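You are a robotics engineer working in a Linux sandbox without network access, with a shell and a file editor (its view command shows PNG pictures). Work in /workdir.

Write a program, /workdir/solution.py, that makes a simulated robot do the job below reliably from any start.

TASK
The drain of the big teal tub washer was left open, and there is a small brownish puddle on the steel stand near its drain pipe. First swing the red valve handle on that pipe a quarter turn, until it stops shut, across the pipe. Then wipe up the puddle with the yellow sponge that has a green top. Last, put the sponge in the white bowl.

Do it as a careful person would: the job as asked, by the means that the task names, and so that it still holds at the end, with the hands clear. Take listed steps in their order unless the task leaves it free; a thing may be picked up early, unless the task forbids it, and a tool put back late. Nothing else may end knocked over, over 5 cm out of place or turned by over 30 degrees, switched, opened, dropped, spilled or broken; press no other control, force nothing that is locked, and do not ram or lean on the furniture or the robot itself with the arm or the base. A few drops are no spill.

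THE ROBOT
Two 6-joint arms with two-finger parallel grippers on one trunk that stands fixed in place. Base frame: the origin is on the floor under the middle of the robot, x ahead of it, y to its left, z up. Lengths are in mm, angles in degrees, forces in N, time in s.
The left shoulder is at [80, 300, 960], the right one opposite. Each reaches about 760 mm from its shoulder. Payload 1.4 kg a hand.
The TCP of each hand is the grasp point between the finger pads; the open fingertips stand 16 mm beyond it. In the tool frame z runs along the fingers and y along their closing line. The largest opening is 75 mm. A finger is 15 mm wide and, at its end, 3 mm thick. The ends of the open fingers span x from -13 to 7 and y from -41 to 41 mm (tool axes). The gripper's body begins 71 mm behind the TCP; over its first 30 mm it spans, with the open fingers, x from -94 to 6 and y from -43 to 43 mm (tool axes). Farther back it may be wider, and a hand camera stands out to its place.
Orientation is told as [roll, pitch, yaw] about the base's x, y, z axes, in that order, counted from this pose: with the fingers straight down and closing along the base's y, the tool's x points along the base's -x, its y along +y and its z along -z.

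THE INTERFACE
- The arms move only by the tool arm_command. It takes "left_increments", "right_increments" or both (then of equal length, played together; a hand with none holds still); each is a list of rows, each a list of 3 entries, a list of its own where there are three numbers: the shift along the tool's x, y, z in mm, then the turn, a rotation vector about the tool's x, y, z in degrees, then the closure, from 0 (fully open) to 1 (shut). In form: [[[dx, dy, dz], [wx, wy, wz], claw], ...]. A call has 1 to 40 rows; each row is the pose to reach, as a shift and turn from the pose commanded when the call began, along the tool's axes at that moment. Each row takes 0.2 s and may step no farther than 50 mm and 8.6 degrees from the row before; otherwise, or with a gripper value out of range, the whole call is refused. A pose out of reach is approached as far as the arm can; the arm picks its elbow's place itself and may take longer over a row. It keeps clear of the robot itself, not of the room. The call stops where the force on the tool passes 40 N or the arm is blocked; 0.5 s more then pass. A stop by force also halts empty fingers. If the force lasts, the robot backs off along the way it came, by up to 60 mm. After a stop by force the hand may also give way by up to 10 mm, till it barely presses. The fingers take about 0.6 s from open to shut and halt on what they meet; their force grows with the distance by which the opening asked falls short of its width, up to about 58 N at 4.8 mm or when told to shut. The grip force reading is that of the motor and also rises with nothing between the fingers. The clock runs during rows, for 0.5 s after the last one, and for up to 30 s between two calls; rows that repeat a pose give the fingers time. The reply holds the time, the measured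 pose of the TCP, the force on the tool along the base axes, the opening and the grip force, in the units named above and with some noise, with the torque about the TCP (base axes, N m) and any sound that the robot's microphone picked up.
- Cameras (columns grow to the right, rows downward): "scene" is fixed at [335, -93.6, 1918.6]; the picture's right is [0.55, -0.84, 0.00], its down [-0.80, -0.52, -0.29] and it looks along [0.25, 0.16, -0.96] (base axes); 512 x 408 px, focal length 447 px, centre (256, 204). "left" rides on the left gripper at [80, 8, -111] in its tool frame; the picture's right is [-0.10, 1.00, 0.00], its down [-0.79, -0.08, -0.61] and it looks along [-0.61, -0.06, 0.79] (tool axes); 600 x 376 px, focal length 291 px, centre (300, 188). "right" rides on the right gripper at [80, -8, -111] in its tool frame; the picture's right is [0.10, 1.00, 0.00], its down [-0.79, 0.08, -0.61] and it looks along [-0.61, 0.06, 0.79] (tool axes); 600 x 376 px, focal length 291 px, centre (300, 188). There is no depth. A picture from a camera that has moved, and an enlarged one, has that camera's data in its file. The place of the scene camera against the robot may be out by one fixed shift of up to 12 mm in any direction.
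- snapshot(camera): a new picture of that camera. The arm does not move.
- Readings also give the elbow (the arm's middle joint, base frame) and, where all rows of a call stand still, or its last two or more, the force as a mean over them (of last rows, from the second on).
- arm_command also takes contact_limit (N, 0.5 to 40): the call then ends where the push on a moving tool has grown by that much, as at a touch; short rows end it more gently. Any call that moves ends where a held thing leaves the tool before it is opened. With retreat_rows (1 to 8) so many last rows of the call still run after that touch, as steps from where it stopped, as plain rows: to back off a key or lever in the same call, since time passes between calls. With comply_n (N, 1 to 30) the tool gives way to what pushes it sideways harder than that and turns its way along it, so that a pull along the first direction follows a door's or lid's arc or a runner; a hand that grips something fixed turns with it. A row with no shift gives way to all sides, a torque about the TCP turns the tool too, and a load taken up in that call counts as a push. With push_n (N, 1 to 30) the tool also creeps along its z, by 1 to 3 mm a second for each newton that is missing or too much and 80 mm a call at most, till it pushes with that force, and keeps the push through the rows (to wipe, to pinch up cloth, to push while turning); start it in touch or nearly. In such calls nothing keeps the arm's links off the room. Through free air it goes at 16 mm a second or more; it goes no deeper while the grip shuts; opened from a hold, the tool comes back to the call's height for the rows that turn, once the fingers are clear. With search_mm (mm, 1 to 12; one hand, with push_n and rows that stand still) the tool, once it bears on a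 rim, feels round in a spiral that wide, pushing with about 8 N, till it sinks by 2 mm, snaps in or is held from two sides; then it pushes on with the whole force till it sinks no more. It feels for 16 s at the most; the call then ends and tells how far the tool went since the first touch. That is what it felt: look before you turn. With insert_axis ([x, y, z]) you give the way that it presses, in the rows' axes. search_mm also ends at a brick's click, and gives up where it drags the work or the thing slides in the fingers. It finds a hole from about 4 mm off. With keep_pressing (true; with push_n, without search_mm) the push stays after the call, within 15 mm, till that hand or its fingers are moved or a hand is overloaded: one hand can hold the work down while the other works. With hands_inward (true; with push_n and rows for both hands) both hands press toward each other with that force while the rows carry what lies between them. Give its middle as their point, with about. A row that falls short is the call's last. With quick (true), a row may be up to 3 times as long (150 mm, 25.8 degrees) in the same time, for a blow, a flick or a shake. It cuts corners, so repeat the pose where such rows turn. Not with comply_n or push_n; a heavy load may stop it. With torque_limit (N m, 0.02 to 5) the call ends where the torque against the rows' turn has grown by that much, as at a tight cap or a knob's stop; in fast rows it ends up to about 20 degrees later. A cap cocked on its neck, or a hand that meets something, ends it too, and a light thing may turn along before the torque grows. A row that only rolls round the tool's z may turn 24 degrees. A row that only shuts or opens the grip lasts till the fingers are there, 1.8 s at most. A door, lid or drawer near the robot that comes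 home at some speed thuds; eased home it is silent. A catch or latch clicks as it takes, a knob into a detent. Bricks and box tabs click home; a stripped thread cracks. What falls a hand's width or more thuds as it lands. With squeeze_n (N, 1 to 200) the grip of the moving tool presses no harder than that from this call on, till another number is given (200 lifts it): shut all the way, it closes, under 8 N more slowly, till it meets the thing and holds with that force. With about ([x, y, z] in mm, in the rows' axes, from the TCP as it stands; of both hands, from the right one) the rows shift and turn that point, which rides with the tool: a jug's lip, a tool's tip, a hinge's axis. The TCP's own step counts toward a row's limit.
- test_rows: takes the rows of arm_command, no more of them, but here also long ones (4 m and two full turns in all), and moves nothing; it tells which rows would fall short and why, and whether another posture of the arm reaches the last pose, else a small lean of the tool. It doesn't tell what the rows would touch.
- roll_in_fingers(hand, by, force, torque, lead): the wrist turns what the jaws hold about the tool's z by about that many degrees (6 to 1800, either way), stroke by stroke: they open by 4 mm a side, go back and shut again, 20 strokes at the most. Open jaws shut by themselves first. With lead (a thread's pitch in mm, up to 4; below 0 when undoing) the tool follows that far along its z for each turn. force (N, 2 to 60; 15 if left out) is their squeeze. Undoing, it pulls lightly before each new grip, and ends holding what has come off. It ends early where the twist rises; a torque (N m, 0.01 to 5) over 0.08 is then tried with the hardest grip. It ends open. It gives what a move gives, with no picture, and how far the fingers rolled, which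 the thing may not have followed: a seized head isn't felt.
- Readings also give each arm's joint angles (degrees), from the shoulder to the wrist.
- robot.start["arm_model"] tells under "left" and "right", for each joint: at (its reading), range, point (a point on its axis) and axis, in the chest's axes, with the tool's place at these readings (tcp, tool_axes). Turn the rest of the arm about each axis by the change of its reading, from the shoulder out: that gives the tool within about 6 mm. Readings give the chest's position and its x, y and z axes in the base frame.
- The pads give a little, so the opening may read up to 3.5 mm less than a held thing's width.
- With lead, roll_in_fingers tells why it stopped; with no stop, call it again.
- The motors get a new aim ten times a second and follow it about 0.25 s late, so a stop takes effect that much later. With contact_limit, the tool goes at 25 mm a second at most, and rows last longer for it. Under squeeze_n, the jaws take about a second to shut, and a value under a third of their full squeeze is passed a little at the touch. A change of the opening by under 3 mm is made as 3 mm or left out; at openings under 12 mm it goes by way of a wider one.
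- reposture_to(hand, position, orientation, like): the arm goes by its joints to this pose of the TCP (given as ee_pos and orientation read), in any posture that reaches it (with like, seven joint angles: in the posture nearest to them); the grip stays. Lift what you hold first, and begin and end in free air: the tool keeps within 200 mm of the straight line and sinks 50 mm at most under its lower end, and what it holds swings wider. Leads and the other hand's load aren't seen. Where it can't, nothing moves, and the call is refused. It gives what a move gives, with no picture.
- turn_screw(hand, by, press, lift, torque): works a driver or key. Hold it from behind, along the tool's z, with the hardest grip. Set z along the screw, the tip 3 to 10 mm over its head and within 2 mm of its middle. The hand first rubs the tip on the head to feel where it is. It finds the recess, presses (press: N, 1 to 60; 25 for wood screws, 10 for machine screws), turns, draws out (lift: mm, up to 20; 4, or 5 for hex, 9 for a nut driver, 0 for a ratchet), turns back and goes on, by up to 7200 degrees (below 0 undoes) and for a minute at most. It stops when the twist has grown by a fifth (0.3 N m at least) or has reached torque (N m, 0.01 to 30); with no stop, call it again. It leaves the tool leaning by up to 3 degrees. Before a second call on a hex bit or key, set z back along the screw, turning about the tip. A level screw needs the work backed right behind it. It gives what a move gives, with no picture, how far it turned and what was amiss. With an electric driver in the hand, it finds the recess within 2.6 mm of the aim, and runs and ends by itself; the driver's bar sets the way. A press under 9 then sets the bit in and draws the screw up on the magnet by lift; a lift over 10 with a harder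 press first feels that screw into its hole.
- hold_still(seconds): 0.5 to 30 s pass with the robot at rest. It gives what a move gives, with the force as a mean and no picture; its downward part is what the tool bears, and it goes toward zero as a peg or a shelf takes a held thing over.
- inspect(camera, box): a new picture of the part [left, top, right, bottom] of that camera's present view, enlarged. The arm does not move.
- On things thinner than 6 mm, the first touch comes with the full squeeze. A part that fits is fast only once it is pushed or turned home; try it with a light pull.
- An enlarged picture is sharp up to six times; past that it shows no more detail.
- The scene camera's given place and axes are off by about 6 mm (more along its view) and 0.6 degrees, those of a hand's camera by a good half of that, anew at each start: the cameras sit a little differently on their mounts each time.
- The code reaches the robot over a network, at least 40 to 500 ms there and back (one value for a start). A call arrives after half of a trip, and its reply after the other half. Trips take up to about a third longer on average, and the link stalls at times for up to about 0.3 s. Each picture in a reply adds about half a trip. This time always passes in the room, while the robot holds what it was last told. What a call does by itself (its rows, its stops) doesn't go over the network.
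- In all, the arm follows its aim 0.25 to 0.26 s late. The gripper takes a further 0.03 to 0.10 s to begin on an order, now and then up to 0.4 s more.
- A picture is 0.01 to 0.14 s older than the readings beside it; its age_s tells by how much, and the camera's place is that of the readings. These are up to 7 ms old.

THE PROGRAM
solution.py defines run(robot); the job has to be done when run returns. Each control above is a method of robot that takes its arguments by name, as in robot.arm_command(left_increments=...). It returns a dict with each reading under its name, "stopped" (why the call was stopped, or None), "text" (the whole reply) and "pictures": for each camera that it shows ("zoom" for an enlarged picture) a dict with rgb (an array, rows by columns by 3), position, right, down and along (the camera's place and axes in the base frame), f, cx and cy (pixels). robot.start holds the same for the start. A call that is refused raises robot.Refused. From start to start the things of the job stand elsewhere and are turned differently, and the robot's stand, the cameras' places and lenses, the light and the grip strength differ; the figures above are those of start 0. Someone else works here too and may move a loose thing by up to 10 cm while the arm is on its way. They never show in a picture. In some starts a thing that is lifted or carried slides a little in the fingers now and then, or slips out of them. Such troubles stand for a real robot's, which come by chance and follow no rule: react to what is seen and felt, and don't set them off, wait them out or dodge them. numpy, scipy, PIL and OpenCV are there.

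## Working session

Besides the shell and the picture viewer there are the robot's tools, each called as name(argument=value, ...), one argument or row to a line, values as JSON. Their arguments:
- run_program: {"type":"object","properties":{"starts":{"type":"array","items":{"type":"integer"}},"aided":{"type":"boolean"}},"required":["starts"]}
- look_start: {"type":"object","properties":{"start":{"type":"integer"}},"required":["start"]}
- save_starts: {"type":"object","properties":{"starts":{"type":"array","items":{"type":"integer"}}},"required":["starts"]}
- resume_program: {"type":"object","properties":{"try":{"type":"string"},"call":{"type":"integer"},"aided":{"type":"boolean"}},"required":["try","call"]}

Start 0 reads:
t: 0.0
left_ee_pos: [397.2, 298.9, 885.5]
left_orientation: [-0.4, -0.1, -0.2]
left_wrist_force: [-0.7, -0.5, 0.0]
left_wrist_torque: [0.01, -0.02, -0.02]
left_grip_width: 75.0
left_finger_force: 0.1
left_joint angles: [0.0, 26.7, 0.0, 93.2, 60.0, 89.6, -0.2]
left_elbow: [198.1, 300.1, 1196.0]
right_ee_pos: [398.1, -300.3, 884.1]
right_orientation: [0.5, -0.2, 0.1]
right_wrist_force: [-0.3, 1.1, 0.6]
right_wrist_torque: [0.03, 0.02, 0.01]
right_grip_width: 75.0
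right_finger_force: 0.0
right_joint angles: [-0.2, 26.8, 0.0, 93.2, 59.7, 89.5, -0.4]
right_elbow: [199.1, -301.0, 1196.0]
chest position: [0.1, 0.1, 960.2]
chest axes: [[1.0, 0.0, 0.0], [0.0, 1.0, 0.0], [0.0, 0.0, 1.0]]
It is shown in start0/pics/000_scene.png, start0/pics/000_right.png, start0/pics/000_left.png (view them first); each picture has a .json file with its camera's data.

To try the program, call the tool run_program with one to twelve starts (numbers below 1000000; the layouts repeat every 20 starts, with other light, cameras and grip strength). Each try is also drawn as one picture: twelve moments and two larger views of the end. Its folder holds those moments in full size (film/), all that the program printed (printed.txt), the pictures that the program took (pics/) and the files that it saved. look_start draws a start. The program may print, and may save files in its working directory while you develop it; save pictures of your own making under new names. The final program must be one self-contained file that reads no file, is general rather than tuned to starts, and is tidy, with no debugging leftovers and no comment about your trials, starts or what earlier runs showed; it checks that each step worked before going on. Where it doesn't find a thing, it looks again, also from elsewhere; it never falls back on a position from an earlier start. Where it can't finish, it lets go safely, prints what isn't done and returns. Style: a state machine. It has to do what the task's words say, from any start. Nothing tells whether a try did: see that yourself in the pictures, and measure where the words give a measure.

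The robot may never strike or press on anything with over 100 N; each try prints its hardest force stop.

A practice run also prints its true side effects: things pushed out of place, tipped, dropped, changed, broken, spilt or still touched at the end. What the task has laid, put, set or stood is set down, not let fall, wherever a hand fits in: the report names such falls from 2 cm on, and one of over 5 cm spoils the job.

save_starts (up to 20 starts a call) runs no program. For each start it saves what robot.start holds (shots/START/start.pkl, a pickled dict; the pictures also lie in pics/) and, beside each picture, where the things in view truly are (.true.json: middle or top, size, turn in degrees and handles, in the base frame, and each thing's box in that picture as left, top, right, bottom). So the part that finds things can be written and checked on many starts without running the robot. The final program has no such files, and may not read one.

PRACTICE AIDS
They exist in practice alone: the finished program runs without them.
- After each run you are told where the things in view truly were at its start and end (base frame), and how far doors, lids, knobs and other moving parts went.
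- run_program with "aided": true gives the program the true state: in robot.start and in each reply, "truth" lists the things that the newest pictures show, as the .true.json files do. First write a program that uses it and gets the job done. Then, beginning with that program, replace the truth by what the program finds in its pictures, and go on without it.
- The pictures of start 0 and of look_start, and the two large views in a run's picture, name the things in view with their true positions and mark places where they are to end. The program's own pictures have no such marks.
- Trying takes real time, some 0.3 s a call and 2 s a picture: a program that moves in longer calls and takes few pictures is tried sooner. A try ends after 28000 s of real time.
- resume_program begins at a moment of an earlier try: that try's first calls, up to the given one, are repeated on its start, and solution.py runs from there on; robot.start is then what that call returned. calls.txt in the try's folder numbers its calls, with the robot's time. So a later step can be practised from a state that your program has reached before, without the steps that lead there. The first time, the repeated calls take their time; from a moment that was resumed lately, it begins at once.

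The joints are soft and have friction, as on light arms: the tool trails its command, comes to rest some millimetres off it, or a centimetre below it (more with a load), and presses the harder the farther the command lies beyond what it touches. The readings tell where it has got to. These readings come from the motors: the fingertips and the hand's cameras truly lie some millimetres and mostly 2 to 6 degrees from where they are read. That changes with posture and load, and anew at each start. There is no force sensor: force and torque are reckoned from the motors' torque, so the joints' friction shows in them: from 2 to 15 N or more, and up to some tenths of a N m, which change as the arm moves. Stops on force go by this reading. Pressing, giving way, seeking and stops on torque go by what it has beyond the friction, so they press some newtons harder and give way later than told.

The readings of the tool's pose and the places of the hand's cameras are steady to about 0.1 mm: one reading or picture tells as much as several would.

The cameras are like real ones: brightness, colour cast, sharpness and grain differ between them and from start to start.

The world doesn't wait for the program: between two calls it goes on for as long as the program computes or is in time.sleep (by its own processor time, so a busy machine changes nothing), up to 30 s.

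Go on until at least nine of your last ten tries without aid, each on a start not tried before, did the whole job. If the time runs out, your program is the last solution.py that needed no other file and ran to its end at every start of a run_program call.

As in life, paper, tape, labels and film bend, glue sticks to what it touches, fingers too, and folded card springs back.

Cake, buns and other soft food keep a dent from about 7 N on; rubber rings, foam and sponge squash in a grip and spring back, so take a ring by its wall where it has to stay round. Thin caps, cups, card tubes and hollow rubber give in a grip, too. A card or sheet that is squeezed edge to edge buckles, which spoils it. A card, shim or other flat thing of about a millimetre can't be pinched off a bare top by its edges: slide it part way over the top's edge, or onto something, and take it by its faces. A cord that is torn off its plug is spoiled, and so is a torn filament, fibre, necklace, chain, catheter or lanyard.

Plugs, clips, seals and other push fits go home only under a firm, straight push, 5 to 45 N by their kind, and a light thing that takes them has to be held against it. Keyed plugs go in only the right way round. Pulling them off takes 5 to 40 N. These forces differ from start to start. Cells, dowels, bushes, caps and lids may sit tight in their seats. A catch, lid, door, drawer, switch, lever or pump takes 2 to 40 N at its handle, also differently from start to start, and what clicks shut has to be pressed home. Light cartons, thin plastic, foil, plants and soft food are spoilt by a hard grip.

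```bash
cd /workdir; ls -laR . | head -50; cat start0/pics/*.json; nproc; free -g; python3 -c "import sys,numpy,scipy,cv2,PIL;print(sys.version,numpy.__version__,scipy.__version__,cv2.__version__)"
```

```text
.:
total 16
drwxr-xr-x  4 agent agent 4096 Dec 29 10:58 .
drwxr-xr-x 22 root  root  4096 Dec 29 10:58 ..
drwxr-xr-x  2 agent agent 4096 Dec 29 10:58 pics
drwxr-xr-x  3 agent agent 4096 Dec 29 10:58 start0

./pics:
total 8
drwxr-xr-x 2 agent agent 4096 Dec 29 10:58 .
drwxr-xr-x 4 agent agent 4096 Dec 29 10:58 ..

./start0:
total 12
drwxr-xr-x 3 agent agent 4096 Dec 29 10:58 .
drwxr-xr-x 4 agent agent 4096 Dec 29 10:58 ..
drwxr-xr-x 2 agent agent 4096 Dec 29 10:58 pics

./start0/pics:
total 920
drwxr-xr-x 2 agent agent   4096 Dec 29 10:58 .
drwxr-xr-x 3 agent agent   4096 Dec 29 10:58 ..
-rw-r--r-- 1 agent agent    193 Jan  1  1970 000_left.json
-rw-r--r-- 1 agent agent 305635 Jan  1  1970 000_left.png
-rw-r--r-- 1 agent agent    194 Jan  1  1970 000_right.json
-rw-r--r-- 1 agent agent 310906 Jan  1  1970 000_right.png
-rw-r--r-- 1 agent agent    195 Jan  1  1970 000_scene.json
-rw-r--r-- 1 agent agent 300999 Jan  1  1970 000_scene.png
{"position": [316.5, 306.9, 996.8], "right": [0.101, 0.9949, -0.0075], "down": [0.7864, -0.0752, 0.613], "along": [0.6094, -0.0678, -0.79], "f": 290.7, "cx": 300.0, "cy": 188.0, "age_s": 0.038}{"position": [316.8, -308.9, 995.3], "right": [-0.0999, 0.995, 0.0074], "down": [0.7849, 0.0742, 0.6152], "along": [0.6115, 0.0673, -0.7883], "f": 290.7, "cx": 300.0, "cy": 188.0, "age_s": 0.04}{"position": [335.0, -93.6, 1918.6], "right": [0.5463, -0.8376, 0.0], "down": [-0.8008, -0.5223, -0.2932], "along": [0.2456, 0.1602, -0.956], "f": 447.2, "cx": 256.0, "cy": 204.0, "age_s": 0.097}2
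               total        used        free      shared  buff/cache   available
Mem:               3           0           3           0           0           3
Swap:              0           0           0
3.13.15 (main, Aug  5 2026, 12:25:43) [GCC 15.3.0] 2.3.5 1.16.1 4.12.0
```

View /workdir/start0/pics/000_scene.png

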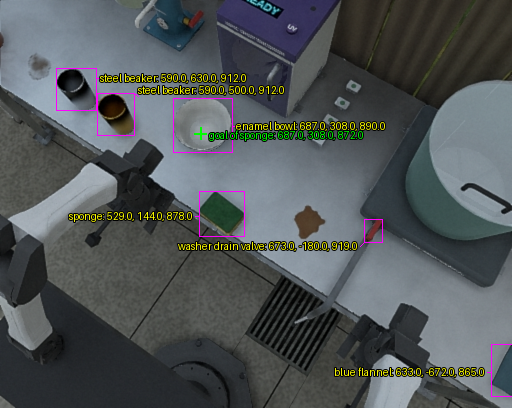

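View /workdir/start0/pics/000_left.png

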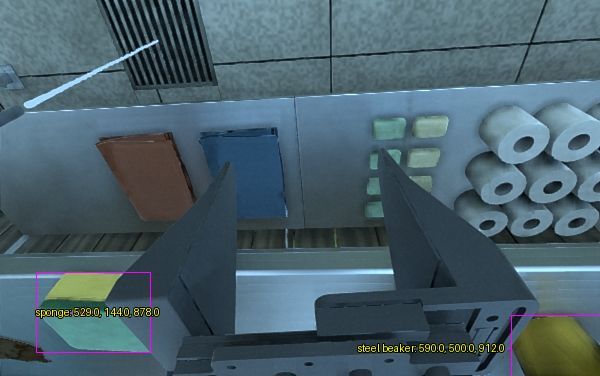

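View /workdir/start0/pics/000_right.png

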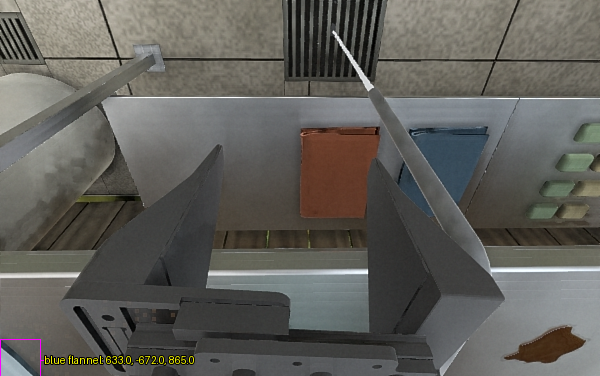

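save_starts(
  starts=[0,1,2,3,4,5,6,7,8,9,10,11,12,13,14,15,16,17,18,19],
)

```text
shots/0: start.pkl, pics/000_scene.true.json, pics/000_right.true.json, pics/000_left.true.json
shots/1: start.pkl, pics/000_scene.true.json, pics/000_right.true.json, pics/000_left.true.json
shots/2: start.pkl, pics/000_scene.true.json, pics/000_right.true.json, pics/000_left.true.json
shots/3: start.pkl, pics/000_scene.true.json, pics/000_right.true.json, pics/000_left.true.json
shots/4: start.pkl, pics/000_scene.true.json, pics/000_right.true.json, pics/000_left.true.json
shots/5: start.pkl, pics/000_scene.true.json, pics/000_right.true.json, pics/000_left.true.json
shots/6: start.pkl, pics/000_scene.true.json, pics/000_right.true.json, pics/000_left.true.json
shots/7: start.pkl, pics/000_scene.true.json, pics/000_right.true.json, pics/000_left.true.json
shots/8: start.pkl, pics/000_scene.true.json, pics/000_right.true.json, pics/000_left.true.json
shots/9: start.pkl, pics/000_scene.true.json, pics/000_right.true.json, pics/000_left.true.json
shots/10: start.pkl, pics/000_scene.true.json, pics/000_right.true.json, pics/000_left.true.json
shots/11: start.pkl, pics/000_scene.true.json, pics/000_right.true.json, pics/000_left.true.json
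shots/12: start.pkl, pics/000_scene.true.json, pics/000_right.true.json, pics/000_left.true.json
shots/13: start.pkl, pics/000_scene.true.json, pics/000_right.true.json, pics/000_left.true.json
shots/14: start.pkl, pics/000_scene.true.json, pics/000_right.true.json, pics/000_left.true.json
shots/15: start.pkl, pics/000_scene.true.json, pics/000_right.true.json, pics/000_left.true.json
shots/16: start.pkl, pics/000_scene.true.json, pics/000_right.true.json, pics/000_left.true.json
shots/17: start.pkl, pics/000_scene.true.json, pics/000_right.true.json, pics/000_left.true.json
shots/18: start.pkl, pics/000_scene.true.json, pics/000_right.true.json, pics/000_left.true.json
shots/19: start.pkl, pics/000_scene.true.json, pics/000_right.true.json, pics/000_left.true.json
```

```bash
cd /workdir; ls shots/0 shots/0/pics; cat shots/0/pics/*.true.json; python3 -c "
import pickle
d=pickle.load(open('shots/0/start.pkl','rb'))
for k,v in d.items():
    if k=='pictures':
        for c,p in v.items(): print(c,{a:(b if a!='rgb' else b.shape) for a,b in p.items()})
    else: print(k,repr(v))
"
python3 -c "
import pickle,numpy as np,cv2
for g in range(5):
    ims=[]
    for s in range(4*g,4*g+4):
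        d=pickle.load(open(f'shots/{s}/start.pkl','rb'))
        im=d['pictures']['scene']['rgb'][:,:,::-1].copy()
        im=cv2.resize(im,(768,612),interpolation=cv2.INTER_CUBIC)
        cv2.putText(im,str(s),(10,30),0,1,(0,255,255),2)
        ims.append(im)
    cv2.imwrite(f'pics/m{g}.png',np.vstack([np.hstack(ims[:2]),np.hstack(ims[2:])]))
"
```

```text
shots/0:
pics
start.pkl

shots/0/pics:
000_left.json
000_left.png
000_left.true.json
000_right.json
000_right.png
000_right.true.json
000_scene.json
000_scene.png
000_scene.true.json
{"time_s": 0.0, "things": [{"name": "washer drain valve", "centre": [673.0, -180.0, 919.0], "handles": [[688.0, -180.0, 924.0]], "moves": "turns", "axis": [0.0, 0.0, 1.0], "pivot": [660.0, -180.0, 901.0], "now": 90.0, "shut_open": [0.0, 90.0]}, {"name": "sponge", "centre": [529.0, 144.0, 878.0], "corners": [[555.0, 97.0, 865.0], [563.0, 186.0, 879.0], [503.0, 191.0, 865.0], [495.0, 102.0, 865.0]], "top_z": 894.0, "box": [36, 272, 150, 352]}, {"name": "enamel bowl", "centre": [687.0, 308.0, 890.0], "size": [144.0, 140.0, 56.0], "yaw": -119.0, "tilt": 0, "foot_top_z": [862.0, 918.0]}, {"name": "steel beaker", "centre": [590.0, 500.0, 912.0], "size": [68.0, 66.0, 100.0], "yaw": -180.0, "tilt": 0, "foot_top_z": [862.0, 962.0], "box": [511, 315, 600, 376]}, {"name": "steel beaker", "centre": [590.0, 630.0, 912.0], "size": [68.0, 66.0, 100.0], "yaw": -90.0, "tilt": 0, "foot_top_z": [862.0, 962.0]}, {"name": "blue flannel", "centre": [633.0, -672.0, 865.0], "corners": [[726.0, -772.0, 865.0], [731.0, -575.0, 865.0], [533.0, -568.0, 865.0], [527.0, -765.0, 865.0]], "top_z": 866.0, "own_corners": [[533.0, -568.0, 865.0], [527.0, -765.0, 865.0], [726.0, -772.0, 865.0], [731.0, -575.0, 865.0]], "lies_open": 1.0}]}{"time_s": 0.0, "things": [{"name":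 "washer drain valve", "centre": [673.0, -180.0, 919.0], "handles": [[688.0, -180.0, 924.0]], "moves": "turns", "axis": [0.0, 0.0, 1.0], "pivot": [660.0, -180.0, 901.0], "now": 90.0, "shut_open": [0.0, 90.0]}, {"name": "sponge", "centre": [529.0, 144.0, 878.0], "corners": [[555.0, 97.0, 865.0], [563.0, 186.0, 879.0], [503.0, 191.0, 865.0], [495.0, 102.0, 865.0]], "top_z": 894.0}, {"name": "enamel bowl", "centre": [687.0, 308.0, 890.0], "size": [144.0, 140.0, 56.0], "yaw": -119.0, "tilt": 0, "foot_top_z": [862.0, 918.0]}, {"name": "steel beaker", "centre": [590.0, 500.0, 912.0], "size": [68.0, 66.0, 100.0], "yaw": -180.0, "tilt": 0, "foot_top_z": [862.0, 962.0]}, {"name": "steel beaker", "centre": [590.0, 630.0, 912.0], "size": [68.0, 66.0, 100.0], "yaw": -90.0, "tilt": 0, "foot_top_z": [862.0, 962.0]}, {"name": "blue flannel", "centre": [633.0, -672.0, 865.0], "corners": [[726.0, -772.0, 865.0], [731.0, -575.0, 865.0], [533.0, -568.0, 865.0], [527.0, -765.0, 865.0]], "top_z": 866.0, "own_corners": [[533.0, -568.0, 865.0], [527.0, -765.0, 865.0], [726.0, -772.0, 865.0], [731.0, -575.0, 865.0]], "lies_open": 1.0, "box": [0, 339, 40, 376]}]}{"time_s": 0.0, "things": [{"name": "washer drain valve", "centre": [673.0, -180.0, 919.0], "handles": [[688.0, -180.0, 924.0]], "moves": "turns", "axis": [0.0, 0.0, 1.0], "pivot": [660.0, -180.0, 901.0], "now": 90.0, "shut_open": [0.0, 90.0], "box": [364, 219, 382, 242]}, {"name": "sponge", "centre": [529.0, 144.0, 878.0], "corners": [[555.0, 97.0, 865.0], [563.0, 186.0, 879.0], [503.0, 191.0, 865.0], [495.0, 102.0, 865.0]], "top_z": 894.0, "box": [199, 191, 244, 236]}, {"name": "enamel bowl", "centre": [687.0, 308.0, 890.0], "size": [144.0, 140.0, 56.0], "yaw": -119.0, "tilt": 0, "foot_top_z": [862.0, 918.0], "box": [173, 98, 232, 152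]}, {"name": "steel beaker", "centre": [590.0, 500.0, 912.0], "size": [68.0, 66.0, 100.0], "yaw": -180.0, "tilt": 0, "foot_top_z": [862.0, 962.0], "box": [97, 93, 134, 135]}, {"name": "steel beaker", "centre": [590.0, 630.0, 912.0], "size": [68.0, 66.0, 100.0], "yaw": -90.0, "tilt": 0, "foot_top_z": [862.0, 962.0], "box": [56, 68, 96, 110]}, {"name": "blue flannel", "centre": [633.0, -672.0, 865.0], "corners": [[726.0, -772.0, 865.0], [731.0, -575.0, 865.0], [533.0, -568.0, 865.0], [527.0, -765.0, 865.0]], "top_z": 866.0, "own_corners": [[533.0, -568.0, 865.0], [527.0, -765.0, 865.0], [726.0, -772.0, 865.0], [731.0, -575.0, 865.0]], "lies_open": 1.0, "box": [491, 344, 512, 396]}]}stopped None
text 't: 0.0\nleft_ee_pos: [397.2, 298.9, 885.5]\nleft_orientation: [-0.4, -0.1, -0.2]\nleft_wrist_force: [-0.7, -0.5, 0.0]\nleft_wrist_torque: [0.01, -0.02, -0.02]\nleft_grip_width: 75.0\nleft_finger_force: 0.1\nleft_joint angles: [0.0, 26.7, 0.0, 93.2, 60.0, 89.6, -0.2]\nleft_elbow: [198.1, 300.1, 1196.0]\nright_ee_pos: [398.1, -300.3, 884.1]\nright_orientation: [0.5, -0.2, 0.1]\nright_wrist_force: [-0.3, 1.1, 0.6]\nright_wrist_torque: [0.03, 0.02, 0.01]\nright_grip_width: 75.0\nright_finger_force: 0.0\nright_joint angles: [-0.2, 26.8, 0.0, 93.2, 59.7, 89.5, -0.4]\nright_elbow: [199.1, -301.0, 1196.0]\nchest position: [0.1, 0.1, 960.2]\nchest axes: [[1.0, 0.0, 0.0], [0.0, 1.0, 0.0], [0.0, 0.0, 1.0]]'
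t 0.0
left_ee_pos [397.2, 298.9, 885.5]
left_orientation [-0.4, -0.1, -0.2]
left_wrist_force [-0.7, -0.5, 0.0]
left_wrist_torque [0.01, -0.02, -0.02]
left_grip_width 75.0
left_finger_force 0.1
left_joint angles [0.0, 26.7, 0.0, 93.2, 60.0, 89.6, -0.2]
left_elbow [198.1, 300.1, 1196.0]
right_ee_pos [398.1, -300.3, 884.1]
right_orientation [0.5, -0.2, 0.1]
right_wrist_force [-0.3, 1.1, 0.6]
right_wrist_torque [0.03, 0.02, 0.01]
right_grip_width 75.0
right_finger_force 0.0
right_joint angles [-0.2, 26.8, 0.0, 93.2, 59.7, 89.5, -0.4]
right_elbow [199.1, -301.0, 1196.0]
chest position [0.1, 0.1, 960.2]
chest axes [[1.0, 0.0, 0.0], [0.0, 1.0, 0.0], [0.0, 0.0, 1.0]]
scene {'position': array([ 335. ,  -93.6, 1918.6]), 'right': array([ 0.5463, -0.8376,  0.    ]), 'down': array([-0.8008, -0.5223, -0.2932]), 'along': array([ 0.2456,  0.1602, -0.956 ]), 'f': 447.2, 'cx': 256.0, 'cy': 204.0, 'age_s': 0.097, 'rgb': (408, 512, 3)}
right {'position': array([ 316.8, -308.9,  995.3]), 'right': array([-0.0999,  0.995 ,  0.0074]), 'down': array([0.7849, 0.0742, 0.6152]), 'along': array([ 0.6115,  0.0673, -0.7883]), 'f': 290.7, 'cx': 300.0, 'cy': 188.0, 'age_s': 0.04, 'rgb': (376, 600, 3)}
left {'position': array([316.5, 306.9, 996.8]), 'right': array([ 0.101 ,  0.9949, -0.0075]), 'down': array([ 0.7864, -0.0752,  0.613 ]), 'along': array([ 0.6094, -0.0678, -0.79  ]), 'f': 290.7, 'cx': 300.0, 'cy': 188.0, 'age_s': 0.038, 'rgb': (376, 600, 3)}
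arm_model {'left': {'at': [0.0, 26.66, 0.0, 93.22, 60.03, 89.58, -0.24], 'range': [[-148.0, 173.0], [-88.0, 118.0], [0.0, 0.0], [2.0, 175.0], [-88.0, 88.0], [2.0, 178.0], [-118.0, 118.0]], 'point': [[60.0, 300.0, -40.9], [80.0, 300.0, 0.0], [80.0, 300.0, 0.0], [198.5, 300.0, 235.9], [440.8, 300.0, 165.9], [480.4, 300.0, 92.0], [441.0, 299.7, 56.6]], 'axis': [[0.0, 0.0, -1.0], [0.0, 1.0, 0.0], [0.0, 0.0, 0.0], [0.0, 1.0, 0.0], [0.0, 1.0, 0.0], [1.0, 0.0, 0.0016], [-0.0016, 0.0074, 1.0]], 'slides': [False, False, False, False, False, False, False], 'tcp': [397.2, 298.9, -74.5], 'tool_axes': [[-1.0, 0.0042, -0.0016], [0.0042, 1.0, -0.0074], [0.0016, -0.0074, -1.0]]}, 'right': {'at': [-0.25, 26.81, 0.0, 93.24, 59.72, 89.53, -0.37], 'range': [[-148.0, 173.0], [-88.0, 118.0], [0.0, 0.0], [2.0, 175.0], [-88.0, 88.0], [2.0, 178.0], [-118.0, 118.0]], 'point': [[60.0, -300.0, -40.9], [80.0, -300.1, 0.0], [80.0, -300.1, 0.0], [199.1, -300.6, 235.6], [441.2, -301.6, 164.9], [481.0, -301.8, 91.0], [441.6, -301.4, 55.6]], 'axis': [[0.0, 0.0, 1.0], [0.0043, 1.0, 0.0], [0.0, 0.0, 0.0], [0.0043, 1.0, 0.0], [0.0043, 1.0, 0.0], [-1.0, 0.0043, -0.004], [0.004, 0.0083, -1.0]], 'slides': [False, False, False, False, False, False, False], 'tcp': [398.1, -300.4, -75.6], 'tool_axes': [[-1.0, -0.002, -0.004], [-0.0021, 1.0, 0.0083], [0.004, 0.0083, -1.0]]}}
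```

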